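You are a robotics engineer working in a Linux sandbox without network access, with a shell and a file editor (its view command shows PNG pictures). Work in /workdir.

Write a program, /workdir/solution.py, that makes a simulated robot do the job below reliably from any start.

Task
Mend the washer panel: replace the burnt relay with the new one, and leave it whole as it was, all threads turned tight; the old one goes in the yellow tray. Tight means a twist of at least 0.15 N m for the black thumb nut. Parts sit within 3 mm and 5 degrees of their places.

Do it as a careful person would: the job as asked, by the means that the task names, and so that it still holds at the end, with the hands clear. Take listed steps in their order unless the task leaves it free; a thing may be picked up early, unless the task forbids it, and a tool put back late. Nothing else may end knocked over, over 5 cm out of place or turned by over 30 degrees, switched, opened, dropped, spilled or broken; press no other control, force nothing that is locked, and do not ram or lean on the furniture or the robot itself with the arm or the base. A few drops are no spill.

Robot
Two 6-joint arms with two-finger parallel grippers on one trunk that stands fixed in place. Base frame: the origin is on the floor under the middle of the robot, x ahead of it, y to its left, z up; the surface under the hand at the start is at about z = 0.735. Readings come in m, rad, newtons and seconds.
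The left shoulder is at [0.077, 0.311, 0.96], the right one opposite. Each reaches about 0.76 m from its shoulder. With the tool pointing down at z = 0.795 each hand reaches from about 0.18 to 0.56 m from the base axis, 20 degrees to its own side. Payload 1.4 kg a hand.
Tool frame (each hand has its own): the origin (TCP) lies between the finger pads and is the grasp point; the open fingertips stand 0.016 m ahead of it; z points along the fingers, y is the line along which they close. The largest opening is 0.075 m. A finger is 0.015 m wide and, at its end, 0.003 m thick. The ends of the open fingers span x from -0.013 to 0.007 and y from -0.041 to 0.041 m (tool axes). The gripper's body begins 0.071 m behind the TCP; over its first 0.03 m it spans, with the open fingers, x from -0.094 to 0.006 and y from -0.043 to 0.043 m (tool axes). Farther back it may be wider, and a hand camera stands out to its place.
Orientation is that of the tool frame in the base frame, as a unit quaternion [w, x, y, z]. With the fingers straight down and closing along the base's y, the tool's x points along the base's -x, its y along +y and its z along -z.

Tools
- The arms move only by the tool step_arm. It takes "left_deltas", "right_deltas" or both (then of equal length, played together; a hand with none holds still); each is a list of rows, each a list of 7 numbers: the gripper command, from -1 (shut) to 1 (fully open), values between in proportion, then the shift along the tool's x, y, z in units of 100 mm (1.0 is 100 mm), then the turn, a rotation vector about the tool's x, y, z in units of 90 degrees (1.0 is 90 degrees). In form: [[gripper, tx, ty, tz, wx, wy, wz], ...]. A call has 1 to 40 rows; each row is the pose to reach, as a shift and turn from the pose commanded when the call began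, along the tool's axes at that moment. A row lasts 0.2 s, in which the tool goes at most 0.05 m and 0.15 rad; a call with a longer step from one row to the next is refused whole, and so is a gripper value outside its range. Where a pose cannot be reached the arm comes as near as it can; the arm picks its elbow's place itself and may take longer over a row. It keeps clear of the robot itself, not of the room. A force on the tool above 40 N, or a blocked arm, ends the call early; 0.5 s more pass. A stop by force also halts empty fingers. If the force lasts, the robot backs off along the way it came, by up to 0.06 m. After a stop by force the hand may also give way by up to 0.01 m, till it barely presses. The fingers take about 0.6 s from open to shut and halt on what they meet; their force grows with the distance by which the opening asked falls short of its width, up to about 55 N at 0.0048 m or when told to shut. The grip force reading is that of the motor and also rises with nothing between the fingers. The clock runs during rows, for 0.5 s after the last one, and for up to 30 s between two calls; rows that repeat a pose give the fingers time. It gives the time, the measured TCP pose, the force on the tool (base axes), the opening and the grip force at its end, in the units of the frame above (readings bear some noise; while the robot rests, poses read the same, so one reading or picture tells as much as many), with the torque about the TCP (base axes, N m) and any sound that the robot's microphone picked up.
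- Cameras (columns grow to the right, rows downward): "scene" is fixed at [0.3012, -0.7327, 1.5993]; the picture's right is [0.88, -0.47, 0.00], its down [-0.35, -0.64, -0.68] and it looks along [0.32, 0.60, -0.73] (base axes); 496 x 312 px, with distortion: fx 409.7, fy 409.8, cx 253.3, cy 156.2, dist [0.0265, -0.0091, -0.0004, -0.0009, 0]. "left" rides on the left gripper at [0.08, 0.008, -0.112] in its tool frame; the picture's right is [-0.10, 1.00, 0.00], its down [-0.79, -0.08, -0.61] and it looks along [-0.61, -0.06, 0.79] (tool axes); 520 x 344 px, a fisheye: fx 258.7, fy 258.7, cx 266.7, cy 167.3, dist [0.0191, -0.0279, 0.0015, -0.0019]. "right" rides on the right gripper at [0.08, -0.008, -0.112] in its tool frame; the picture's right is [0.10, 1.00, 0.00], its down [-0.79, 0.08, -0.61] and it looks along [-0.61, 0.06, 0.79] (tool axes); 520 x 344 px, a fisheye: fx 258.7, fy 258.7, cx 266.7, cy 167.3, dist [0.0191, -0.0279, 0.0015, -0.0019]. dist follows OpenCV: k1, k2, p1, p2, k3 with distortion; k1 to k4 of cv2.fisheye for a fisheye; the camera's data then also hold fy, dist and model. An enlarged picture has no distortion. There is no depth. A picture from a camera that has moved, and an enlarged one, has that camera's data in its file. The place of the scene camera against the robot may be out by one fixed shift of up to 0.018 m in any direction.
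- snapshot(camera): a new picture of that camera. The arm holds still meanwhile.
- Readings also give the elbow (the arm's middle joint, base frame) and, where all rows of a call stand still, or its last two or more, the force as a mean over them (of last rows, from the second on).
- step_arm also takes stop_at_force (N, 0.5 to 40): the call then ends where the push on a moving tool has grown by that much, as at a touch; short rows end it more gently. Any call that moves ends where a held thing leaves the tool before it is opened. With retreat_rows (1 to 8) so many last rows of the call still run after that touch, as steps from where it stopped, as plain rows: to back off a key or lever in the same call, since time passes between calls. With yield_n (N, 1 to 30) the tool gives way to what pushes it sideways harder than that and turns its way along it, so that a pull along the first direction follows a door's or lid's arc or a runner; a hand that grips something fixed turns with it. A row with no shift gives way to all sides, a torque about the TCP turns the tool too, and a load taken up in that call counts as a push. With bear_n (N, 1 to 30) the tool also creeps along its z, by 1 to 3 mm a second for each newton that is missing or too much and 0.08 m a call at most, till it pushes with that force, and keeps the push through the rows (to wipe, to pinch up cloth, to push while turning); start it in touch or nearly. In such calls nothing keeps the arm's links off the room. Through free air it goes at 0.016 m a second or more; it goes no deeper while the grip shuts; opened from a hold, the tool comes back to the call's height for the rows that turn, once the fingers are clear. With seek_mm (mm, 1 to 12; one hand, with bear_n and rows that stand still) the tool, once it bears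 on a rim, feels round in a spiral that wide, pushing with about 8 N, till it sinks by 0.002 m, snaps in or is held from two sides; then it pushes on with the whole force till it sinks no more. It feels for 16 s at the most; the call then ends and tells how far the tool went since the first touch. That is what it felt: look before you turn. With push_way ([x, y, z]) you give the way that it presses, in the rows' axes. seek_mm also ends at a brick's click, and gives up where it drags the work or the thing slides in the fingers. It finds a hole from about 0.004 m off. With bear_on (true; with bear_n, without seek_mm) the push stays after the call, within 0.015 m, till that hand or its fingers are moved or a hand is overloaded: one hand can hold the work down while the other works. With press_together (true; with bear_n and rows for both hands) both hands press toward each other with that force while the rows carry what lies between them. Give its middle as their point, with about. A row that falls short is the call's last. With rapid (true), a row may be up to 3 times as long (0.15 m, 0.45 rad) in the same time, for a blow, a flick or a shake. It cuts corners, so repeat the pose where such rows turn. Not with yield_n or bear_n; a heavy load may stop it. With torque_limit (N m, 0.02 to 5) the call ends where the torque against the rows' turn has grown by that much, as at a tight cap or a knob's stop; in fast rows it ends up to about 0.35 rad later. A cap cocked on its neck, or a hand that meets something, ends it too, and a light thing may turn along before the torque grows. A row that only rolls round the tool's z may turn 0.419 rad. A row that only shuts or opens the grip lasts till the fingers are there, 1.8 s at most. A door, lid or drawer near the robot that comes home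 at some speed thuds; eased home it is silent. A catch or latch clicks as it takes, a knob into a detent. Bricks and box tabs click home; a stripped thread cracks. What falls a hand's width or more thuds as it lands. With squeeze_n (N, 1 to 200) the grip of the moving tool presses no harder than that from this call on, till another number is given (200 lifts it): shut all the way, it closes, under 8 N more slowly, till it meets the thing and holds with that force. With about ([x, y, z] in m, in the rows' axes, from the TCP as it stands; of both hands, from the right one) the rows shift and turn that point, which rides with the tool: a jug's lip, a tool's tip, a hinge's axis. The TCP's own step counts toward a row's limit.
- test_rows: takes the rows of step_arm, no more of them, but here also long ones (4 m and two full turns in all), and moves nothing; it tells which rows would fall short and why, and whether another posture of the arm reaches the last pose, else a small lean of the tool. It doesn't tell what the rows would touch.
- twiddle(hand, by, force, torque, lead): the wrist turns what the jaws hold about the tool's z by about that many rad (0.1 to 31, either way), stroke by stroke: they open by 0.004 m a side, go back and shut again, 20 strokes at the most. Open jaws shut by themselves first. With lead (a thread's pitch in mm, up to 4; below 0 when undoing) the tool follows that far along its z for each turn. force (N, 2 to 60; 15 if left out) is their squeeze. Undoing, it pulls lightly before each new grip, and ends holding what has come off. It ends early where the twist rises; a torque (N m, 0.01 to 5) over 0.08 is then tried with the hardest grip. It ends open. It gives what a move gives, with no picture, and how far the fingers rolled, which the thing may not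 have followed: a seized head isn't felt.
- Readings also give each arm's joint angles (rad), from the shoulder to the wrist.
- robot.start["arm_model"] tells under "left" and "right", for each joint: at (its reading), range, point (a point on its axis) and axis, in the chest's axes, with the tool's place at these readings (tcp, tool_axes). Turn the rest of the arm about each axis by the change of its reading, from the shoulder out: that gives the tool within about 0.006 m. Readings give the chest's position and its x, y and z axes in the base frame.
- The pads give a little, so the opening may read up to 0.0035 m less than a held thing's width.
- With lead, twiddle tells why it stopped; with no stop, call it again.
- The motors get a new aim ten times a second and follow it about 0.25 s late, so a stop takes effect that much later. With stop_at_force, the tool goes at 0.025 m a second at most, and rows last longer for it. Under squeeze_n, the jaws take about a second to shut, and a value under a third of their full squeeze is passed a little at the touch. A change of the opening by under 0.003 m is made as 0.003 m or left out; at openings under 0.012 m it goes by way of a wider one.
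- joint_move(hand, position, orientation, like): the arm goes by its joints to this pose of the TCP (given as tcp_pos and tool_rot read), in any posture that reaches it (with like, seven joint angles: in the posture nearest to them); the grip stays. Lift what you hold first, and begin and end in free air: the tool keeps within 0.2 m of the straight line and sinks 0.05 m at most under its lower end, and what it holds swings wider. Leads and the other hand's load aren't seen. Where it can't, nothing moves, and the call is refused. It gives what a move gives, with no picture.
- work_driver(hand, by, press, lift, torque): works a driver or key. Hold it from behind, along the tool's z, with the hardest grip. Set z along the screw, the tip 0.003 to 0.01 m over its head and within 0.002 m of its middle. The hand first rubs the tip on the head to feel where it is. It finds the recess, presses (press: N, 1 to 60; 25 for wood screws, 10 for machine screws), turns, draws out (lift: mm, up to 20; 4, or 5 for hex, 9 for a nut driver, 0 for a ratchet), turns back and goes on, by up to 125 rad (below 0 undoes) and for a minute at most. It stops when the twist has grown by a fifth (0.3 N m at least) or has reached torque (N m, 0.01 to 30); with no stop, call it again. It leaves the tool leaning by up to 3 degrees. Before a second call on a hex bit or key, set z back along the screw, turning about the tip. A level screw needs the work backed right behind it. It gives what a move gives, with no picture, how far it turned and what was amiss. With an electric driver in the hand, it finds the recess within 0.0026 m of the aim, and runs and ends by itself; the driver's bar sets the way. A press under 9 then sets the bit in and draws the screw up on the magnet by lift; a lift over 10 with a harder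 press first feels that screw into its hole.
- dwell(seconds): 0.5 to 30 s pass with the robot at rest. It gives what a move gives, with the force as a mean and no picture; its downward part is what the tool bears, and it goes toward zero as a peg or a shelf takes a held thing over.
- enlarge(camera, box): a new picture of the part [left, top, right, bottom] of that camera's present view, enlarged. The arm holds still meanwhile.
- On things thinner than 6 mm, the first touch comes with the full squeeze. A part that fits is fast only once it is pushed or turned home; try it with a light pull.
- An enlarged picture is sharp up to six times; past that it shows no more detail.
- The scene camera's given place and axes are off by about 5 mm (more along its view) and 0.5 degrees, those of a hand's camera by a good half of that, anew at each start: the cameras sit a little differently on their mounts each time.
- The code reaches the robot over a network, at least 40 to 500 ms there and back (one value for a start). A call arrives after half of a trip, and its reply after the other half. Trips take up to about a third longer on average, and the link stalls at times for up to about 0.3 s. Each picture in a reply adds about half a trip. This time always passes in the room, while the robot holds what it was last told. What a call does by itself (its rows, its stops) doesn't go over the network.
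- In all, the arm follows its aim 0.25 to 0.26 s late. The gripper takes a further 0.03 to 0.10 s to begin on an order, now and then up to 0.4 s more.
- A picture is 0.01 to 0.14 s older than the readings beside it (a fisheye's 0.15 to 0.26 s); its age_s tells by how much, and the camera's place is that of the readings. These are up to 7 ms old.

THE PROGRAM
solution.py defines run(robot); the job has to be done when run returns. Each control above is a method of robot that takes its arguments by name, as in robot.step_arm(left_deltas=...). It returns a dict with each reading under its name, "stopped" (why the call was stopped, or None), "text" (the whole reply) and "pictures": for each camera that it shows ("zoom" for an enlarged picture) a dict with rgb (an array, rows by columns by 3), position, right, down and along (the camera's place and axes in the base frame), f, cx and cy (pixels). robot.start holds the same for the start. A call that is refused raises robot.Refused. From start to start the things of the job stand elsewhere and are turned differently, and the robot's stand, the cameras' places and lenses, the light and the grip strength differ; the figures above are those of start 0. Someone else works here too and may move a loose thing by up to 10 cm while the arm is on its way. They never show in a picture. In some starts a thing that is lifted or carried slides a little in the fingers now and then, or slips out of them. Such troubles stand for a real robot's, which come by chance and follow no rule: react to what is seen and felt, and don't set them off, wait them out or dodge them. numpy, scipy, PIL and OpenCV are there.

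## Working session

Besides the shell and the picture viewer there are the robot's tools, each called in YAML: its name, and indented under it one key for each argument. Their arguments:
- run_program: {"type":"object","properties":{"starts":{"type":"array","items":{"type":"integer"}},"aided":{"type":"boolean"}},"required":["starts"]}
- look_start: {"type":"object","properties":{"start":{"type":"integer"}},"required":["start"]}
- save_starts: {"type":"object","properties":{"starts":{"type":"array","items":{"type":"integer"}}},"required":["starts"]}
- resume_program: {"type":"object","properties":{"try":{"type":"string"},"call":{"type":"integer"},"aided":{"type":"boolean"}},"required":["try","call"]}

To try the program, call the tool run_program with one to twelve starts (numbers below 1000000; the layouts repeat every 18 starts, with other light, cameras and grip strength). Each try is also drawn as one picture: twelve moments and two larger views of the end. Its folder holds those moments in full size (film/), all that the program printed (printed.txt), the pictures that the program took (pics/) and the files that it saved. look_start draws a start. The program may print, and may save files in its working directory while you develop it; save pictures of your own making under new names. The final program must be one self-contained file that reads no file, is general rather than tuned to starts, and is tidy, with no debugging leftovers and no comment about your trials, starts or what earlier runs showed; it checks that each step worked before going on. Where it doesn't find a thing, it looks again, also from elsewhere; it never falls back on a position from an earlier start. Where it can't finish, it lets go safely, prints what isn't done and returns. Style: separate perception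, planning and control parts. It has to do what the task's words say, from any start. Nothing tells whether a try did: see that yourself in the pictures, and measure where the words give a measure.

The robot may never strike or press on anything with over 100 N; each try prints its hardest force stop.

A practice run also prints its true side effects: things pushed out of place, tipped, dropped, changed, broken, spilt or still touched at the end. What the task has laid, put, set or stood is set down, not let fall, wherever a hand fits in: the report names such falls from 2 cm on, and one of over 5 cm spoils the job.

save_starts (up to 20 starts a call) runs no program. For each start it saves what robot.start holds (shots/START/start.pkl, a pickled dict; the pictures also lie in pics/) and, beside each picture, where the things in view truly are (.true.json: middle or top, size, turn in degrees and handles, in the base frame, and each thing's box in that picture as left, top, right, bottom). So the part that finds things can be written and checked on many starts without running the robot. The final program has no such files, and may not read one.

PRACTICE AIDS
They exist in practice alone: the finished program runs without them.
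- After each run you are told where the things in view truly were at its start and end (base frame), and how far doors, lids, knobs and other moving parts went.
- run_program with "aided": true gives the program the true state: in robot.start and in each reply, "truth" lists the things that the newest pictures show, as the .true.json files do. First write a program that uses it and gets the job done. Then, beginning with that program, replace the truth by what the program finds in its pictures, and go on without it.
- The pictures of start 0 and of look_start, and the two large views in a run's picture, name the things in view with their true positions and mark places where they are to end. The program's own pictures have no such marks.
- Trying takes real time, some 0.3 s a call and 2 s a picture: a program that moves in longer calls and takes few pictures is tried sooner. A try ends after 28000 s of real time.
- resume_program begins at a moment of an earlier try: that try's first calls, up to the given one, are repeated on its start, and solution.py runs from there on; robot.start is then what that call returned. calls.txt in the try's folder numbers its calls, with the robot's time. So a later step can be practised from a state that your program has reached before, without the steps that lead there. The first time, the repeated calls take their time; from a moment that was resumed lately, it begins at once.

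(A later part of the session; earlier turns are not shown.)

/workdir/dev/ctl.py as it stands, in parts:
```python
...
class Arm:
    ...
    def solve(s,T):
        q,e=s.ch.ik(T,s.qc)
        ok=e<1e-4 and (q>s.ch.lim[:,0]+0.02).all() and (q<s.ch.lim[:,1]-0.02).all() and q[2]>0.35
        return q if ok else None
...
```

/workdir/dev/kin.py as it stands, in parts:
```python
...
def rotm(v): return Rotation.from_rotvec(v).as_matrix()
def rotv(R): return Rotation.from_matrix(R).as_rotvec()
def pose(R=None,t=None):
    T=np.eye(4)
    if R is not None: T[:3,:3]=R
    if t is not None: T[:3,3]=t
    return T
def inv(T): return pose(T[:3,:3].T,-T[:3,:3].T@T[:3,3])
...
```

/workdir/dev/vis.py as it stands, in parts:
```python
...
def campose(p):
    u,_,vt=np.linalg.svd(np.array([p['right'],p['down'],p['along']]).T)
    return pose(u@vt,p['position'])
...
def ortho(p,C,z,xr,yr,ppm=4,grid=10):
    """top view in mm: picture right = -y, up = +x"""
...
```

View /tmp/m.png

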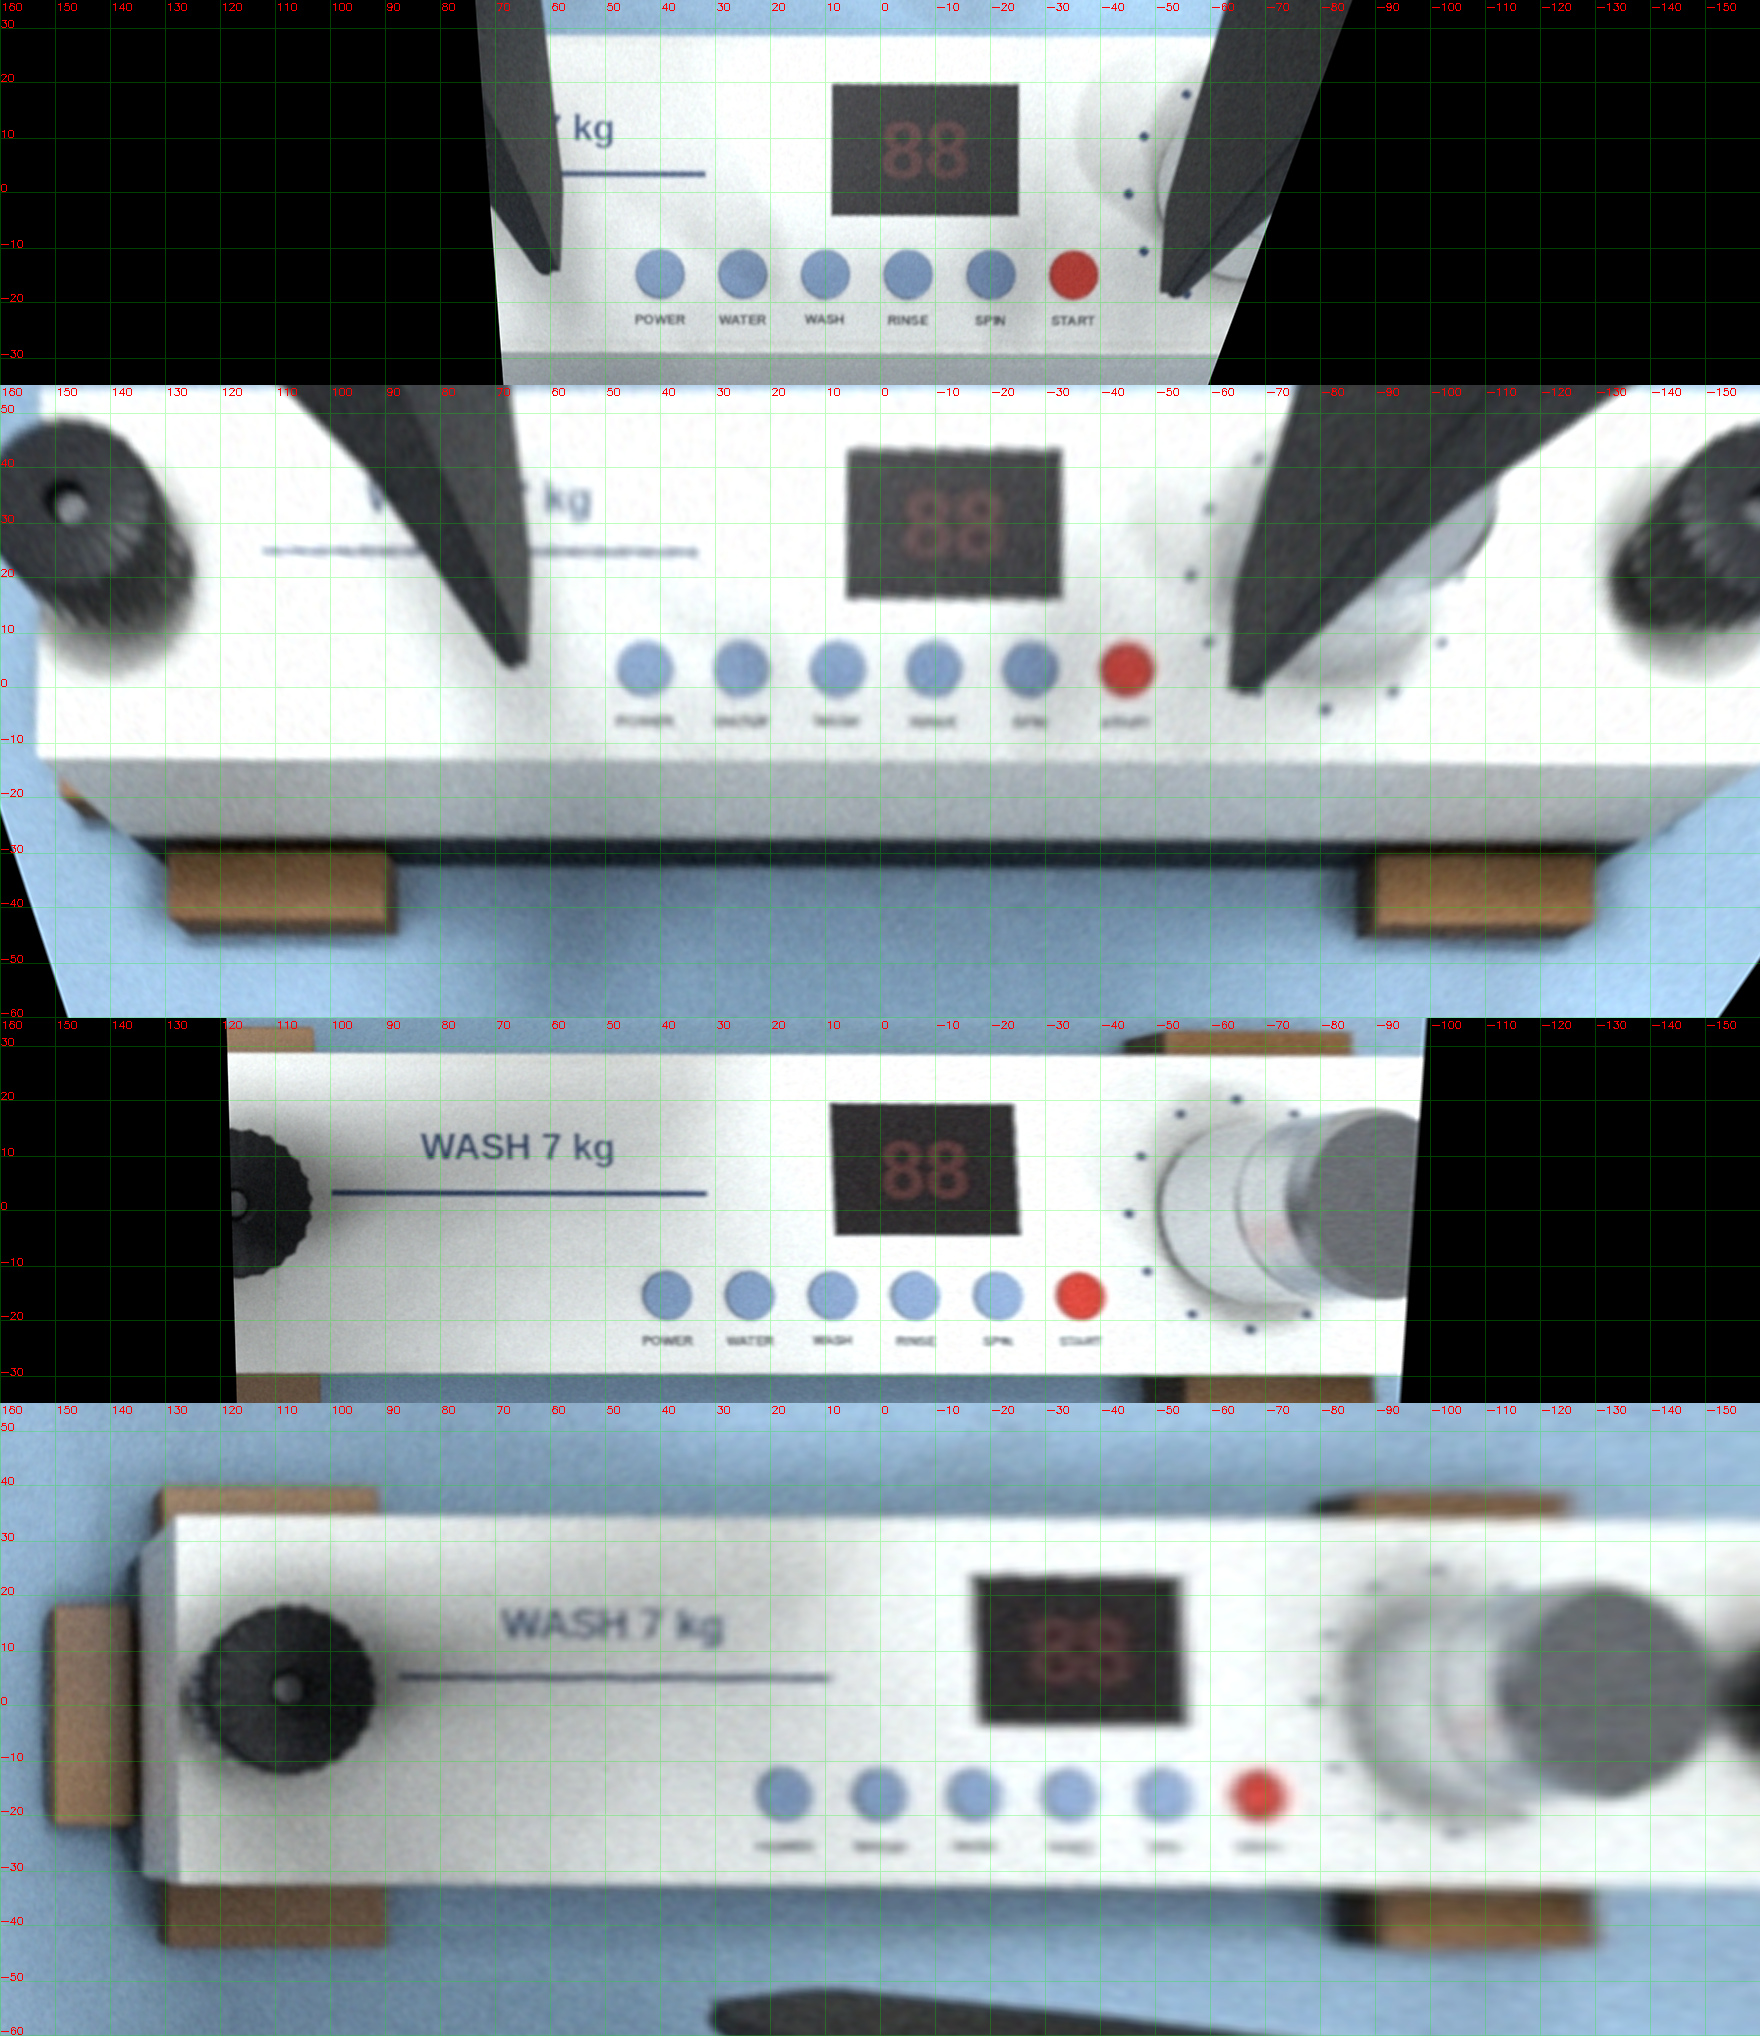

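```bash
cd /workdir; cat > dev/fit.py <<'E'
from vis import *
from scipy.spatial import ConvexHull
from scipy.ndimage import gaussian_filter1d
MM=0.001
class Solid:
    """A convex lump of one colour; corners in mm."""
    def __init__(s,corners,colour,sharp=True,name=''):
        s.name=name
        s.points=np.array(corners,float)*MM;s.colour=np.array(colour,float);s.sharp=sharp
        hull=ConvexHull(s.points)
        planes,face=np.unique(np.round(hull.equations,7)+0.0,axis=0,return_inverse=True)
        s.normals,s.offsets=planes[:,:3],planes[:,3]
        edges=[]
        for i,tri in enumerate(hull.simplices):
            for k,j in enumerate(hull.neighbors[i]):
                if i<j and s.normals[face[i]]@s.normals[face[j]]<0.9999:
                    edges.append([*np.delete(tri,k),face[i],face[j]])
        s.edges=np.array(edges)
        s.crease=(s.normals[s.edges[:,2]]*s.normals[s.edges[:,3]]).sum(1)<0.8
def box(x,y,z,colour,**kw):
    return Solid([(a,b,c) for a in x for b in y for c in z],colour,**kw)
def drum(x,y,rings,colour,sides=32,**kw):
    t=np.arange(sides)*2*np.pi/sides
    return Solid([(x+r*np.cos(a),y+r*np.sin(a),z) for r,z in rings for a in t],colour,**kw)
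def cast(items,rays):
    """items: (solid, pose in the camera); rays with z=1. Gives depth, item index and normal."""
    depth=np.full(len(rays),np.inf);which=np.full(len(rays),-1);normal=np.zeros((len(rays),3))
    for i,(s,T) in enumerate(items):
        P=s.points@T[:3,:3].T+T[:3,3]
        if P[:,2].max()<0.01: continue
        if P[:,2].min()>0.01:
            uv=P[:,:2]/P[:,2:];lo,hi=uv.min(0),uv.max(0)
            idx=np.flatnonzero((rays[:,0]>=lo[0])&(rays[:,0]<=hi[0])&(rays[:,1]>=lo[1])&(rays[:,1]<=hi[1]))
            if not len(idx): continue
        else: idx=np.arange(len(rays))
        N=s.normals@T[:3,:3].T;d=s.offsets-N@T[:3,3]
        slope=rays[idx]@N.T
        t=-d/np.where(np.abs(slope)<1e-12,1e-12,slope)
        entry=np.where(slope<0,t,-np.inf);k=entry.argmax(1);near=entry[np.arange(len(k)),k]
        hit=(near<=np.where(slope<0,np.inf,t).min(1))&(near>0)&(near<depth[idx])
        idx=idx[hit];depth[idx]=near[hit];which[idx]=i;normal[idx]=N[k[hit]]
    return depth,which,normal
def shade(items,which,normal,up):
    colours=np.array([s.colour for s,_ in items]+[BACK])
    return colours[which]*np.where(which<0,1,0.68+0.32*(normal@up))[:,None]
BACK=(125,132,150)
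class Picture:
    def __init__(s,p):
        s.rgb=p['rgb'].astype(np.float32);s.f=p['f'];s.c=np.array([p['cx'],p['cy']]);s.size=np.array(s.rgb.shape[1::-1])
    def px(s,X): return X[...,:2]/X[...,2:]*s.f+s.c
    def rays(s,uv): return np.c_[(uv-s.c)/s.f,np.ones(len(uv))]
    def at(s,uv):
        uv=uv.astype(np.float32)
        return cv2.remap(s.rgb,uv[...,0],uv[...,1],cv2.INTER_LINEAR,borderMode=cv2.BORDER_REPLICATE)
def outline(pic,items,chosen,up,step=7.0,gap=2.0):
    """Visible edge points of the chosen items: place, picture normal, colour step expected."""
    X=[];D=[];own=[];eid=[]
    for i in chosen:
        s,T=items[i]
        if not s.sharp: continue
        P=s.points@T[:3,:3].T+T[:3,3];N=s.normals@T[:3,:3].T
        front=s.offsets-N@T[:3,3]>0
        a,b=front[s.edges[:,2]],front[s.edges[:,3]]
        sel=np.flatnonzero((a!=b)|(a&s.crease))
        A,B=P[s.edges[sel,0]],P[s.edges[sel,1]]
        ok=np.maximum(A[:,2],B[:,2])>0.04;A,B,sel=A[ok],B[ok],sel[ok]
        length=np.linalg.norm(B-A,axis=1)*pic.f/np.maximum(np.minimum(A[:,2],B[:,2]),0.15)
        if not len(sel): continue
        ends=np.cumsum(length);u=np.arange(step/2,ends[-1],step);k=np.searchsorted(ends,u)
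        X.append(B[k]+(A-B)[k]*((ends[k]-u)/length[k])[:,None]);D.append((B-A)[k]);own.append(np.full(len(k),i));eid.append(sel[k])
    X,D,own,eid=np.vstack(X),np.vstack(D),np.concatenate(own),np.concatenate(eid)
    uv=pic.px(X);ok=(X[:,2]>0.04)&((uv>4)&(uv<pic.size-5)).all(1)
    X,D,own,uv,eid=X[ok],D[ok],own[ok],uv[ok],eid[ok]
    t=D[:,:2]-X[:,:2]/X[:,2:]*D[:,2:];t/=np.linalg.norm(t,axis=1)[:,None]+1e-12
    n=np.c_[-t[:,1],t[:,0]]
    offs=np.array([-gap,-0.15,0.15,gap])
    depth,which,normal=cast(items,pic.rays((uv[None]+offs[:,None,None]*n[None]).reshape(-1,2)))
    col=shade(items,which,normal,up).reshape(4,-1,3);depth=depth.reshape(4,-1);which=which.reshape(4,-1)
    seen=((which[1:3]==own)&(np.abs(depth[1:3]-X[:,2])<0.001)).any(0)&(depth[1:3].min(0)>X[:,2]-0.001)
    jump=col[2]-col[1]
    clean=(np.linalg.norm(col[0]-col[1],axis=1)<25)&(np.linalg.norm(col[3]-col[2],axis=1)<25)
    ok=seen&clean&(np.linalg.norm(jump,axis=1)>40)
    return dict(X=X[ok],n=n[ok],jump=jump[ok],own=own[ok],eid=eid[ok],mid=(col[1]+col[2])[ok]/2)
def search(pic,uv,n,jump,reach):
    """Distance along n to the best matching edge and how well it matches."""
    r=np.arange(-reach-4,reach+4.1,1.0);t=np.c_[n[:,1],-n[:,0]]
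    line=uv[:,None]+r[None,:,None]*n[:,None]
    prof=sum(pic.at(line+k*t[:,None]) for k in(-2,-1,0,1,2))/5
    g=gaussian_filter1d(prof,1.1,axis=1,order=1)[:,3:-3];r=r[3:-3]
    size=np.linalg.norm(jump,axis=1);along=np.einsum('nrc,nc->nr',g,jump/size[:,None])
    cos=along/(np.linalg.norm(g,axis=2)+1e-6)
    peak=(along[:,1:-1]>=along[:,:-2])&(along[:,1:-1]>along[:,2:])&(cos[:,1:-1]>0.55)
    strength=np.clip(along[:,1:-1]/(0.12*size[:,None]),0,1.0)
    score=peak*strength*cos[:,1:-1]*np.exp(-0.5*(r[1:-1]/reach)**2)
    k=score.argmax(1)+1;i=np.arange(len(k))
    a,b,c=along[i,k-1],along[i,k],along[i,k+1]
    d=r[k]+0.5*(a-c)/np.minimum(a-2*b+c,-1e-6)
    q=np.where((score[i,k-1]>0)&(b>2.0)&(strength[i,k-1]>0.25),strength[i,k-1],0)
    return np.where(q>0,d,0),q
def twist(x): return pose(rotm(x[3:]),x[:3])
def refine(pics,fixed,solids,T,up,sigma,reaches=(12,6,3,3),frame=None,step=7.0,debug=None):
    """Fit the pose T (body in the camera) of solids. sigma: prior spread in frame (a pose in the body)."""
    frame=np.eye(4) if frame is None else frame
    T0=T.copy();x=np.zeros(6);W=np.diag(1/np.array(sigma,float)**2)
    for reach in reaches:
        items=[(s,T) for s in solids]+fixed;F=T@frame
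        Js=[];ds=[];qs=[];info=[];tol=[]
        for pic in pics:
            o=outline(pic,items,range(len(solids)),up,step)
            X,n=o['X'],o['n']
            if not len(X): continue
            rr=max(3,round(reach*(pic.f/pics[0].f)**0.7))
            d,q=search(pic,pic.px(X),n,o['jump'],rr)
            g=np.c_[n,-(n*X[:,:2]).sum(1)/X[:,2]]*(pic.f/X[:,2:])
            Js.append(np.c_[g@F[:3,:3],np.cross(X-F[:3,3],g)@F[:3,:3]]);ds.append(d);qs.append(q);tol.append(np.full(len(d),rr))
            o.update(d=d,q=q,pic=pic,g=g,T=T);info.append(o)
        if not Js: return T0,dict(n=0,share=0,cov=np.linalg.inv(W),rms=9)
        J,d,q,tol=np.vstack(Js),np.concatenate(ds),np.concatenate(qs),np.concatenate(tol)
        dx=np.zeros(6)
        for c in np.geomspace(1.0,0.25,8):
            r=d-J@dx;w=q/(1+(r/np.maximum(c*tol*0.6,0.6))**2)**2/1.5**2
            H=J.T@(J*w[:,None])+W
            dx=np.linalg.solve(H,J.T@(w*d)-W@x)
        x=x+dx;T=F@twist(dx)@inv(frame)
    r=d-J@dx;good=(q>0)&(np.abs(r)<1.2)
    if debug is not None: debug.extend(info)
    return T,dict(n=int(good.sum()),share=good.mean(),cov=np.linalg.inv(H),rms=float(np.sqrt((r[good]**2).mean())) if good.any() else 9)
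def sweep(pic,fixed,solids,T,up,F,axes,step=12.0,blur=2.5):
    """Coarse search: the grid of twists (about the pose F in the camera) whose edges match best."""
    o=outline(pic,[(s,T) for s in solids]+fixed,range(len(solids)),up,step)
    X,n,jump=o['X'],o['n'],o['jump']
    soft=cv2.GaussianBlur(pic.rgb,(0,0),blur)
    G=np.concatenate([cv2.Sobel(soft,-1,1,0),cv2.Sobel(soft,-1,0,1)],2)/8
    G/=np.linalg.norm(G,axis=2,keepdims=True)+3
    want=jump/np.linalg.norm(jump,axis=1)[:,None];want=np.c_[n[:,:1]*want,n[:,1:]*want].astype(np.float32)
    grid=np.stack(np.meshgrid(*axes,indexing='ij'),-1).reshape(-1,6)
    Y=(X-F[:3,3])@F[:3,:3];scores=[]
    for part in np.array_split(grid,len(grid)//500+1):
        Z=(np.einsum('kij,nj->kni',rotm(part[:,3:]),Y)+part[:,None,:3])@F[:3,:3].T+F[:3,3]
        uv=np.rint(pic.px(Z)).astype(int);inside=((uv>=0)&(uv<pic.size)).all(2);uv=np.clip(uv,0,pic.size-1)
        m=np.einsum('knc,nc->kn',G[uv[...,1],uv[...,0]],want)
        scores.append((np.maximum(m,0)**2*inside).mean(1))
    scores=np.concatenate(scores);k=scores.argmax()
    return F@twist(grid[k])@inv(F)@T,scores[k]
def render(pic,items,up):
    u,v=np.meshgrid(np.arange(pic.size[0]),np.arange(pic.size[1]))
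    _,w,n=cast(items,pic.rays(np.c_[u.ravel(),v.ravel()]))
    return shade(items,w,n,up).reshape(*u.shape,3)[...,::-1].astype(np.uint8)
def draw(pic,infos,scale=2):
    im=cv2.resize(pic.rgb[...,::-1].astype(np.uint8),None,fx=scale,fy=scale,interpolation=cv2.INTER_CUBIC)
    for o in infos:
        if o['pic'] is not pic: continue
        for uv,d,q in zip(pic.px(o['X']),o['d'],o['q']):
            c=(0,255,0) if q>0 and abs(d)<1.2 else (0,0,255) if q>0 else (255,0,255)
            cv2.circle(im,tuple(int(round(((a+.5)*scale-.5)*16)) for a in uv),int(8*scale+4),c,-1,cv2.LINE_AA,4)
    return im
E
cat > dev/model.py <<'E'
from fit import *
BLUE=(140,175,215);BROWN=(150,108,72);WHITE=(235,237,238);DARK=(35,42,52);BLACK=(35,35,38)
BOARD=[box((-80,80),(-335,335),(0,8),(130,95,60),name='ply',sharp=False),box((-80,80),(-335,335),(8,9),BLUE,name='board')]
for sx in(-1,1):
    BOARD.append(box((-20,20),(sx*135.5,sx*147.5),(9,17),BROWN,name=f'end{sx}'))
    for sy in(-1,1): BOARD.append(box((sx*29.5,sx*41.5),(sy*90,sy*130),(9,17),BROWN,name=f'blk{sx}{sy}'))
BOARD.append(box((-20,20),(215,255),(9,13),(235,175,200),name='pad'))
HOUSING=[box((-29,29),(-135,135),(9,21),DARK,name='housing')]
FASCIA=[box((-29,29),(-135,135),(21,45),WHITE,name='fascia'),box((-4,20),(-25,9),(45,45.05),(45,42,45),name='display')]
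FASCIA+=[drum(-15,40-15*i,[(4.5,45),(4.5,45.1)],(205,55,50) if i==5 else (125,155,200),name=f'btn{i}') for i in range(6)]
NUT=[drum(0,0,[(12.3,4),(12.3,12),(10.5,14)],BLACK,name='nut'),drum(0,0,[(8,0),(8,4)],BLACK,name='collar')]
KNOB=[drum(0,0,[(16,0),(16,17),(15,18)],(190,193,198),name='knob',sharp=False)]
def moved(solids,t):
    return [Solid(s.points/MM+t,s.colour,s.sharp,s.name) for s in solids]
def finger(sg):
    return [Solid([(x,sg*y,z) for x,y,z in [(8,-2,19),(-8,-2,19),(8,6,19),(-8,6,19),(14,-2,-72),(14,34,-72),(-60,-2,-72),(-60,34,-72)]],BLACK,sharp=False)]
FING={1:finger(1),-1:finger(-1)}
BODY=[box((-94,14),(-70,70),(-110,-62),BLACK,sharp=False)]
def hand_items(M,opening):
    return [(s,M@pose(None,[0,sg*opening/2,0])) for sg in(1,-1) for s in FING[sg]]+[(s,M) for s in BODY]
E
cat > /tmp/a.py <<'E'
import sys;sys.path.insert(0,'/workdir/dev')
from model import *
import time
log,start=pickle.load(open('runs/006_start9/log.pkl','rb'))
pics=[l for l in log if l['kind']=='pic']
P=pose(None,[0.48,-0.015,0.735])
S=BOARD+HOUSING+FASCIA+moved(NUT,[0,122,45])+moved(NUT,[0,-122,45])+moved(KNOB,[0,-66,45])
res=[];ims=[];dbgs=[]
for i in range(0,len(pics),2):
    l=pics[i];t=time.time()
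    C=campose(l['pic']);M=inv(C)@l['T'];T=inv(C)@P;up=T[:3,2]
    pp=[Picture(pics[i+k]['pic']) for k in(0,1)]
    fixed=hand_items(M,l['open'])
    a=np.radians(np.arange(-9,9.1,0.75));F=pose(None,[0,0.03,-0.06])
    T1,sc=sweep(pp[0],fixed,S,T,up,F,[[0],[0],[0],a,a,np.radians(np.arange(-8,8.1,2))])
    T1,st=refine(pp[:1],fixed,S,T1,up,[.02]*3+[.1]*3,(16,10,6),frame=inv(T1)@M)
    dbg=[]
    T2,st=refine(pp,fixed,S,T1,up,[.02]*3+[.1]*3,(5,3,3),frame=inv(T1)@M,debug=dbg)
    Ttrue=P@inv(T2)@M
    print(i//2,l['h'],f"{sc:.2f} {st['n']} {st['share']:.2f} {st['rms']:.2f}",((Ttrue[:3,3]-l['T'][:3,3])*1000).round(1),np.degrees(rotv(Ttrue[:3,:3]@l['T'][:3,:3].T)).round(1),(np.sqrt(np.diag(st['cov']))*1000).round(2),round(time.time()-t,1))
    res.append(dict(h=l['h'],q=l['q'],qc=l['qc'],T=l['T'],C=P@inv(T2),M=M,st=st));dbgs.append(dbg)
    if i//2 in(1,5,18,30,35,40): ims.append(draw(pp[0],dbg,1.2))
cv2.imwrite('/tmp/m.png',np.vstack([np.hstack(ims[:3]),np.hstack(ims[3:])]))
pickle.dump(res,open('/tmp/res.pkl','wb'))
E
python3 /tmp/a.py
```

```text
0 left 0.44 588 0.72 0.39 [-0.2  5.6 -8.7] [ 3.3 -0.2 -5.1] [0.21 0.16 0.2  2.32 2.08 1.8 ] 0.4
1 left 0.47 941 0.86 0.40 [ 7.2  1.6 -5.6] [ 3.5 -0.7 -4.8] [0.13 0.18 0.21 1.6  1.64 1.06] 0.4
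2 left 0.50 614 0.82 0.20 [ 5.8 13.3 -6.6] [ 4.5  0.2 -4.7] [0.14 0.16 0.28 2.   3.07 1.4 ] 0.3
3 left 0.49 704 0.67 0.43 [  3.6 -10.2  -7.7] [ 3.4 -0.2 -5.4] [0.16 0.47 0.4  4.14 1.55 2.32] 0.4
4 left 0.54 1263 0.93 0.40 [ 1.9  7.6 -9.6] [ 3.5 -0.9 -4.9] [0.17 0.21 0.24 1.57 1.71 1.13] 0.4
5 left 0.46 1080 0.85 0.30 [ 3.5 -4.6 -6.9] [ 4.4 -1.2 -4.8] [0.15 0.12 0.17 1.02 1.32 0.37] 0.4
6 left 0.60 988 0.88 0.53 [ 6.   5.6 -9.4] [ 3.9 -0.8 -4.6] [0.11 0.23 0.22 2.31 1.2  1.2 ] 0.4
7 left 0.56 952 0.90 0.26 [ 0.7  1.7 -9.1] [ 4.1 -2.1 -4.4] [0.18 0.21 0.24 1.52 1.86 0.56] 0.3
8 left 0.50 1034 0.83 0.43 [ 4.6 -1.1 -6.2] [ 3.9 -0.6 -5. ] [0.15 0.15 0.21 1.21 1.68 0.72] 0.5
9 left 0.46 643 0.89 0.36 [ 2.4  3.  -7.3] [ 3.7 -0.5 -5. ] [0.18 0.38 0.19 3.33 1.5  1.37] 0.3
10 left 0.53 912 0.82 0.52 [ 3.   4.5 -9.5] [ 3.5 -0.4 -5.2] [0.09 0.21 0.15 2.52 1.2  1.34] 0.4
11 left 0.49 975 0.85 0.45 [ 4.   5.6 -9.6] [ 3.7 -1.  -5.1] [0.1  0.19 0.18 2.04 1.13 1.12] 0.4
12 left 0.53 853 0.74 0.38 [ 4.7 -3.  -6.1] [ 4.1 -0.8 -5. ] [0.15 0.12 0.18 1.28 1.72 0.59] 0.3
13 left 0.45 1237 0.84 0.43 [ 5.2 -1.7 -6.6] [ 4.2 -0.6 -4.9] [0.12 0.14 0.23 1.08 1.41 0.62] 0.4
14 left 0.48 956 0.76 0.37 [ 8.  16.9 -7.6] [ 4.3 -1.5 -4.6] [0.1  0.14 0.19 2.03 1.5  1.29] 0.4
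15 left 0.45 1014 0.86 0.43 [ 6.7  0.3 -5.6] [ 3.7 -0.7 -4.9] [0.12 0.15 0.19 1.57 1.57 1.02] 0.4
16 left 0.44 823 0.89 0.31 [ 4.5 -2.6 -7.9] [ 4.2 -1.3 -4.8] [0.17 0.11 0.24 1.03 2.14 0.72] 0.4
17 left 0.54 771 0.85 0.45 [ 2.5  3.8 -8.8] [ 3.5  0.1 -5.1] [0.14 0.2  0.24 1.73 1.22 1.29] 0.4
18 left 0.50 972 0.83 0.46 [ 6.4  4.9 -8.8] [ 3.6 -1.  -4.9] [0.09 0.17 0.17 1.89 1.11 1.11] 0.5
19 left 0.42 645 0.82 0.43 [  1.4   4.1 -12. ] [ 3.7 -1.  -4.7] [0.21 0.25 0.2  2.78 2.25 1.49] 0.4
20 left 0.47 1116 0.80 0.46 [ 7.   0.9 -5.8] [ 3.2 -0.8 -5. ] [0.14 0.16 0.18 1.81 1.82 0.73] 0.5
21 left 0.48 837 0.78 0.39 [ 4.8 -1.6 -7.3] [ 4.1  0.2 -4.8] [0.11 0.1  0.13 1.5  1.85 0.93] 0.4
22 right 0.51 764 0.76 0.37 [-1.  -5.8 -2.6] [-2.3  1.8 -2.4] [0.11 0.1  0.16 1.35 1.44 0.65] 0.4
23 right 0.59 1285 0.93 0.40 [-0.3 -3.3 -2.5] [-2.1 -0.  -2.2] [0.12 0.21 0.22 1.86 1.32 1.01] 0.5
24 right 0.51 981 0.85 0.35 [ 0.8 -4.8 -4.3] [-2.9  0.3 -2.6] [0.13 0.13 0.2  1.19 1.78 0.77] 0.4
25 right 0.53 828 0.87 0.30 [-0.4 -6.9 -3.3] [-2.   2.2 -2.7] [0.15 0.12 0.16 1.26 1.59 0.74] 0.4
26 right 0.51 791 0.86 0.42 [ 2.2 -4.9 -2.9] [-1.5  0.8 -2.3] [0.14 0.13 0.2  1.39 1.13 1.02] 0.4
27 right 0.49 555 0.73 0.34 [ 2.6 -4.5  2.2] [-1.9  1.2 -2.1] [0.24 0.2  0.28 1.53 1.41 0.88] 0.4
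28 right 0.46 980 0.90 0.45 [ 2.5 -6.2 -3. ] [-2.5  0.  -2.6] [0.17 0.33 0.24 2.55 1.47 1.16] 0.4
29 right 0.56 997 0.87 0.34 [-0.8 -2.1 -1.3] [-2.2  2.  -2.2] [0.21 0.15 0.2  1.28 1.6  0.41] 0.4
30 right 0.51 947 0.89 0.44 [ 0.5 -5.1 -2.6] [-1.9  0.4 -2.4] [0.13 0.26 0.26 2.25 1.56 1.42] 0.4
31 right 0.55 639 0.83 0.35 [ 1.5 -9.6 -3.4] [-1.6  1.5 -2.9] [0.18 0.15 0.26 1.4  2.34 1.03] 0.3
32 right 0.58 1344 0.91 0.43 [-1.1 -4.  -2.9] [-2.2  0.1 -2.2] [0.1  0.13 0.22 1.41 1.61 0.64] 0.5
33 right 0.56 984 0.82 0.36 [-3.4 -3.2 -5.8] [-1.1  0.2 -2.4] [0.19 0.14 0.27 1.08 1.6  0.42] 0.4
34 right 0.61 1409 0.89 0.39 [-0.5 -4.3 -1.8] [-2.1  0.1 -2.4] [0.12 0.15 0.22 1.38 1.42 0.65] 0.4
35 right 0.49 1000 0.88 0.44 [ 1.2 -2.8 -1.4] [-2.3 -0.1 -2.2] [0.13 0.3  0.27 2.49 1.4  1.24] 0.4
36 right 0.53 686 0.81 0.39 [  0.7 -10.4  -5.6] [-1.9  1.9 -3.1] [0.16 0.16 0.27 1.38 1.97 1.32] 0.3
37 right 0.55 1347 0.93 0.45 [-0.8 -3.4 -2.8] [-2.2  0.1 -2.2] [0.11 0.13 0.22 1.5  1.66 0.67] 0.5
38 right 0.62 744 0.91 0.25 [ 0.1 -9.3 -4.2] [-2.2  1.7 -2.7] [0.13 0.13 0.2  1.93 2.26 1.32] 0.4
39 right 0.57 930 0.91 0.42 [ 1.6 -3.7 -4.7] [-2.3  0.8 -2.3] [0.08 0.12 0.15 1.96 1.   0.88] 0.5
40 right 0.53 1104 0.94 0.51 [ 1.8 -3.3 -3.3] [-2.3  0.4 -2.3] [0.11 0.21 0.18 2.16 1.35 1.07] 0.4
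41 right 0.53 1057 0.95 0.49 [ 2.5 -6.  -4.3] [-2.2  0.3 -2.7] [0.17 0.28 0.24 2.17 1.73 1.14] 0.4
42 right 0.59 1326 0.89 0.35 [-1.6 -5.6 -3. ] [-1.7  0.  -2.7] [0.2  0.17 0.3  1.16 1.77 0.5 ] 0.5
43 right 0.56 870 0.77 0.32 [-1.1 -5.2 -1.9] [-2.2 -0.5 -2.6] [0.13 0.13 0.3  1.16 1.84 0.64] 0.4
```

View /tmp/m.png

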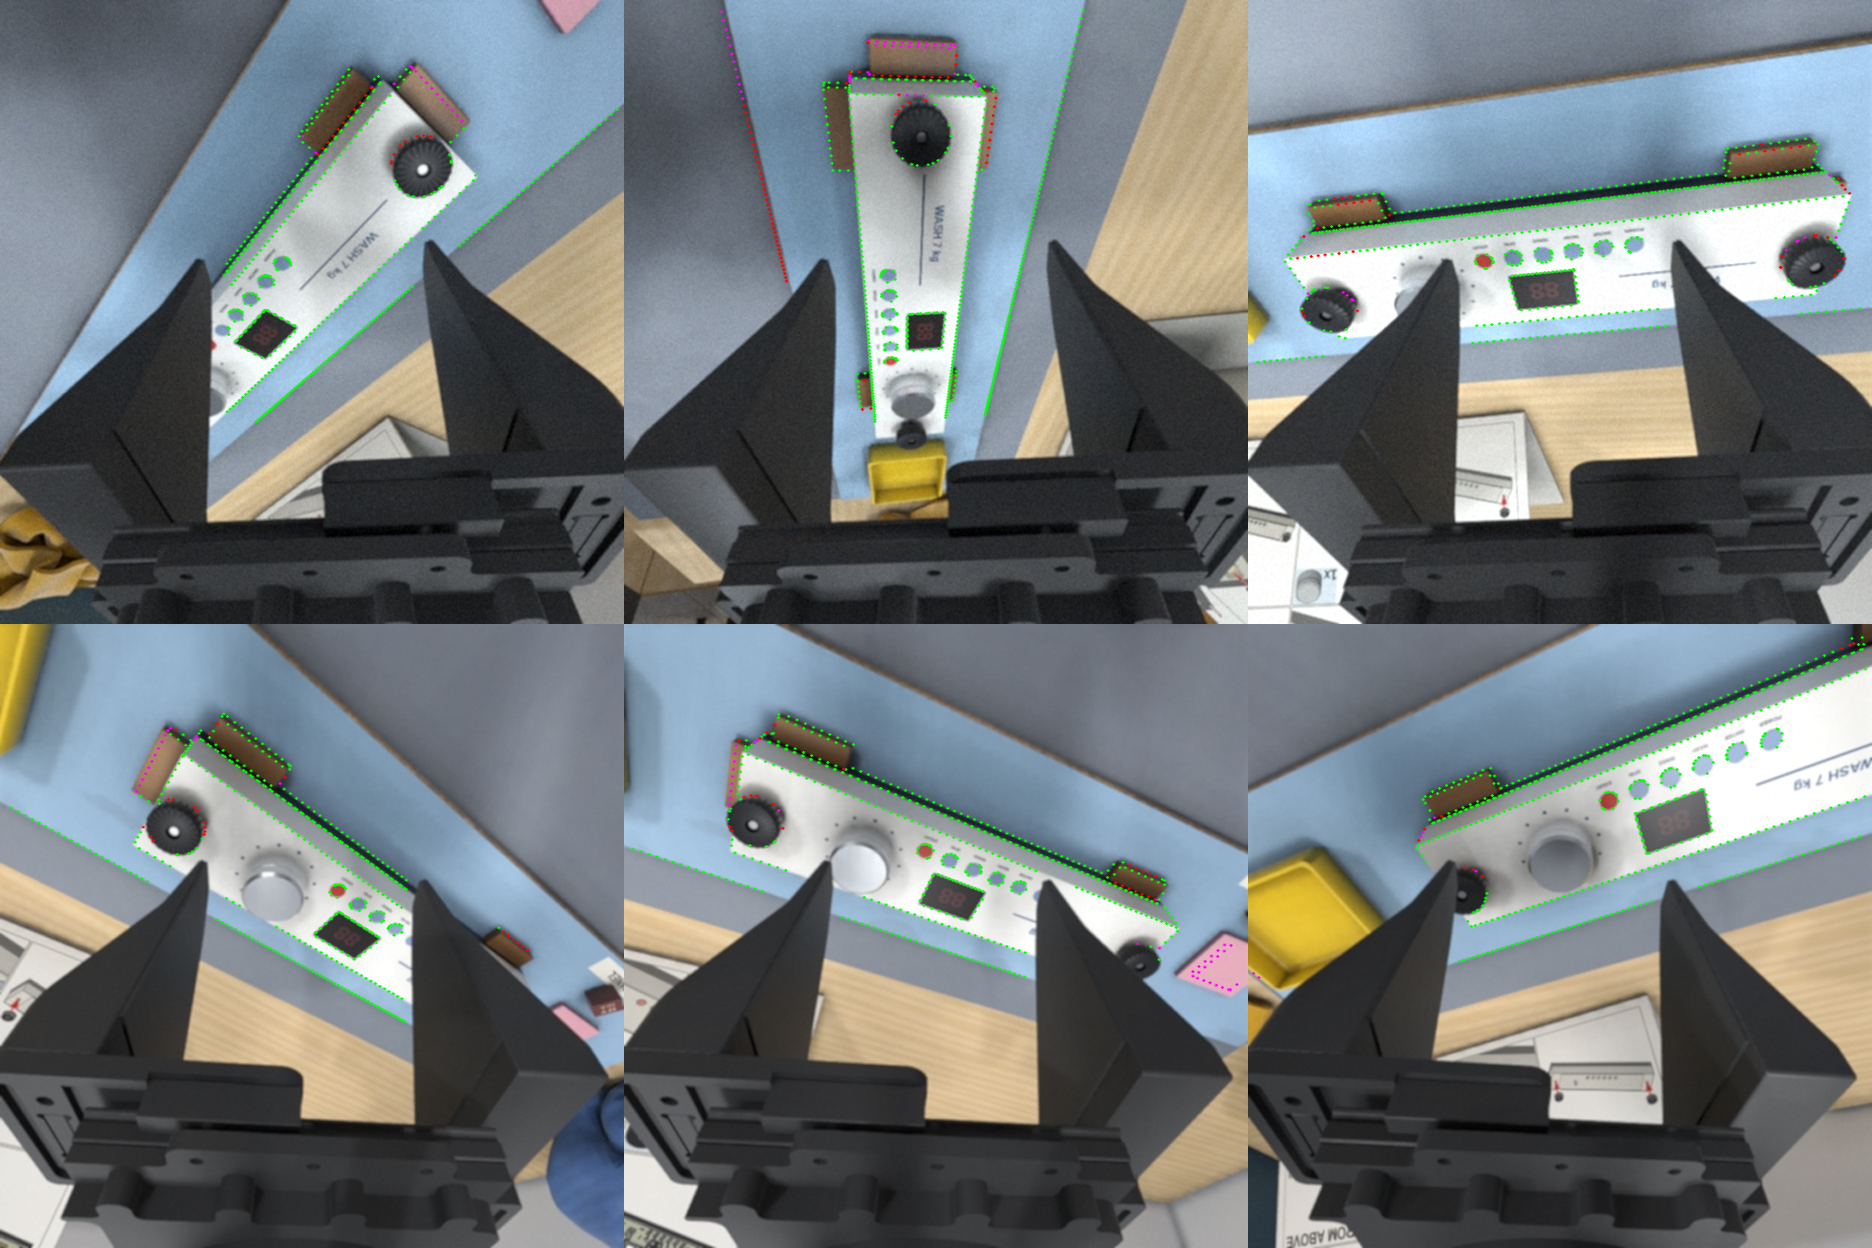

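```bash
cd /workdir; cat > dev/ba.py <<'E'
from model import *
def adjust(dbgs,S,prior=2.0,fixed=()):
    """linearised bundle adjustment over the solids' face offsets (mm); cameras marginalised"""
    names=[];index={}
    for i,s in enumerate(S):
        if not s.sharp: continue
        if len(s.points)==8:
            for f in range(len(s.normals)):
                n=s.normals[f];a=np.abs(n).argmax();index[i,f]=len(names);names.append((s.name,'xyz'[a]+('+' if n[a]>0 else '-'),-s.offsets[f]*np.sign(n[a])/MM,np.sign(n[a])))
        else:
            index[i,'d']=len(names);c=s.points.mean(0)/MM
            names+=[(s.name,'cx',c[0],1),(s.name,'cy',c[1],1),(s.name,'dr',0,1),(s.name,'dz',0,1)]
    names.append(('bias','px',0,1));N=len(names)
    H=np.eye(N)/prior**2;b=np.zeros(N)
    for k,nm in enumerate(names):
        if (nm[0],nm[1]) in fixed: H[k,k]=1e6
    for dbg in dbgs:
        Js=[];As=[];ds=[];ws=[]
        for o in dbg:
            T=o['T'];g=o['g'];X=o['X'];gb=g@T[:3,:3];Xb=(X-T[:3,3])@T[:3,:3]
            A=np.zeros((len(X),N))
            for j in range(len(X)):
                s=S[o['own'][j]]
                if len(s.points)==8:
                    for f in s.edges[o['eid'][j],2:]: A[j,index[o['own'][j],f]]=gb[j]@s.normals[f]*MM
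                else:
                    k=index[o['own'][j],'d'];r=Xb[j]-s.points.mean(0);r[2]=0;r/=np.linalg.norm(r)
                    A[j,k:k+4]=np.array([gb[j,0],gb[j,1],gb[j]@r,gb[j,2]])*MM
            A[:,-1]=-np.sign(o['jump'].sum(1))
            Js.append(np.c_[g,np.cross(X,g)]);As.append(A);ds.append(o['d']);ws.append(o['q']/(1+(o['d']/2.5)**2)**2)
        J,A,d,w=np.vstack(Js),np.vstack(As),np.concatenate(ds),np.concatenate(ws)
        Hc=np.linalg.inv(J.T@(J*w[:,None])+np.eye(6)*1e-3);B=A.T@(J*w[:,None])
        H+=A.T@(A*w[:,None])-B@Hc@B.T;b+=A.T@(w*d)-B@Hc@(J.T@(w*d))
    C=np.linalg.inv(H);x=C@b;last=None
    for k,nm in enumerate(names):
        if np.sqrt(C[k,k])>prior*0.6: continue
        if nm[0]!=last: print('\n'+nm[0],end=': ');last=nm[0]
        print(f"{nm[1]} {nm[2]+x[k]*nm[3]:.2f}({x[k]*nm[3]:+.2f}±{np.sqrt(C[k,k]):.2f})",end=' ')
    print()
E
cat > /tmp/b.py <<'E'
import sys;sys.path.insert(0,'/workdir/dev')
from ba import *
log,start=pickle.load(open('runs/006_start9/log.pkl','rb'))
pics=[l for l in log if l['kind']=='pic'];res=pickle.load(open('/tmp/res.pkl','rb'))
P=pose(None,[0.48,-0.015,0.735])
S=BOARD+HOUSING+FASCIA+moved(NUT,[0,122,45])+moved(NUT,[0,-122,45])+moved(KNOB,[0,-66,45])
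dbgs=[]
for i,r in enumerate(res):
    T=inv(r['C'])@P;pp=[Picture(pics[2*i+k]['pic']) for k in(0,1)];dbg=[]
    T,st=refine(pp,hand_items(r['M'],0.075),S,T,T[:3,2],[.02]*3+[.1]*3,(4,3,6),frame=inv(T)@r['M'],debug=dbg)
    T,st=refine(pp,hand_items(r['M'],0.075),S,T,T[:3,2],[.02]*3+[.1]*3,(3,3),frame=inv(T)@r['M'])
    r['C']=P@inv(T);dbg=[]
    refine(pp,hand_items(r['M'],0.075),S,T,T[:3,2],[.02]*3+[.1]*3,(6,),frame=inv(T)@r['M'],debug=dbg)
    dbgs.append(dbg)
adjust(dbgs,S,fixed=[('fascia',a) for a in('x+','x-','y+','y-','z+')])
pickle.dump(res,open('/tmp/res.pkl','wb'))
out=[]
for i in(1,3,19,29,36):
    out.append(ortho(pics[2*i]['pic'],inv(P)@res[i]['C'],10,(-90,90),(110,345),3.3))
out.append(out[0]*0)
cv2.imwrite('/tmp/m.png',np.vstack([np.hstack(out[i:i+2]) for i in(0,2)]))
E
python3 /tmp/b.py
```

```text
board: x- -79.08(+0.92±0.04) y- -334.30(+0.70±0.41) z+ 9.01(+0.01±0.11) y+ 333.46(-1.54±0.46) x+ 78.89(-1.11±0.09) 
end-1: x- -20.08(-0.08±0.25) y- -149.61(-2.11±0.25) z- 9.08(+0.08±0.58) z+ 17.23(+0.23±0.43) y+ -136.19(-0.69±0.23) x+ 20.19(+0.19±0.32) 
blk-1-1: x- -41.90(-0.40±0.04) y- -129.75(+0.25±0.09) z- 9.29(+0.29±0.12) z+ 17.07(+0.07±0.10) y+ -90.15(-0.15±0.06) x+ -29.99(-0.49±0.06) 
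blk-11: x- -41.85(-0.35±0.03) y- 90.08(+0.08±0.05) z- 9.30(+0.30±0.09) z+ 17.00(+0.00±0.06) y+ 129.80(-0.20±0.05) x+ -30.01(-0.51±0.04) 
end1: x- -19.77(+0.23±0.17) y- 136.18(+0.68±0.14) z- 8.43(-0.57±0.49) z+ 16.90(-0.10±0.35) y+ 149.50(+2.00±0.20) x+ 20.01(+0.01±0.23) 
blk1-1: y- -129.64(+0.36±0.22) z- 9.11(+0.11±0.78) z+ 17.04(+0.04±0.19) y+ -89.97(+0.03±0.16) x+ 41.90(+0.40±0.08) 
blk11: y- 90.00(+0.00±0.13) z- 9.34(+0.34±0.43) z+ 17.04(+0.04±0.18) y+ 129.78(-0.22±0.12) x+ 41.86(+0.36±0.06) 
pad: x- -24.19(-4.19±0.78) y- 213.30(-1.70±0.93) z+ 14.79(+1.79±1.06) x+ 23.47(+3.47±1.08) 
housing: x- -28.94(+0.06±0.02) y- -134.80(+0.20±0.09) z- 9.80(+0.80±0.07) z+ 21.09(+0.09±0.05) y+ 134.92(-0.08±0.05) x+ 28.96(-0.04±0.03) 
fascia: x- -29.00(+0.00±0.00) y- -135.00(-0.00±0.00) z- 21.24(+0.24±0.03) z+ 45.00(-0.00±0.00) y+ 135.00(+0.00±0.00) x+ 29.00(-0.00±0.00) 
display: x- -4.04(-0.04±0.02) y- -25.04(-0.04±0.03) z- 45.23(+0.23±0.03) z+ 45.22(+0.17±0.03) y+ 8.94(-0.06±0.03) x+ 20.08(+0.08±0.02) 
btn0: cx -14.99(+0.01±0.02) cy 40.02(+0.02±0.03) dr 0.03(+0.03±0.01) dz 0.37(+0.37±0.04) 
btn1: cx -14.98(+0.02±0.02) cy 25.03(+0.03±0.03) dr 0.04(+0.04±0.01) dz 0.37(+0.37±0.04) 
btn2: cx -14.98(+0.02±0.02) cy 10.03(+0.03±0.03) dr 0.04(+0.04±0.01) dz 0.37(+0.37±0.04) 
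btn3: cx -14.98(+0.02±0.02) cy -4.97(+0.03±0.04) dr 0.05(+0.05±0.01) dz 0.37(+0.37±0.04) 
btn4: cx -14.97(+0.03±0.02) cy -19.97(+0.03±0.04) dr 0.04(+0.04±0.01) dz 0.34(+0.34±0.04) 
btn5: cx -14.97(+0.03±0.02) cy -34.97(+0.03±0.04) dr -0.06(-0.06±0.01) dz 0.41(+0.41±0.05) 
nut: cx 0.05(+0.05±0.03) cy 121.97(-0.03±0.04) dr 0.13(+0.13±0.02) dz 1.06(+1.06±0.07) 
collar: cx 1.65(+1.65±1.20) 
nut: cx 0.06(+0.06±0.04) cy -121.89(+0.11±0.05) dr 0.12(+0.12±0.03) dz 1.01(+1.01±0.10) 
bias: px 0.11(+0.11±0.01) 
```

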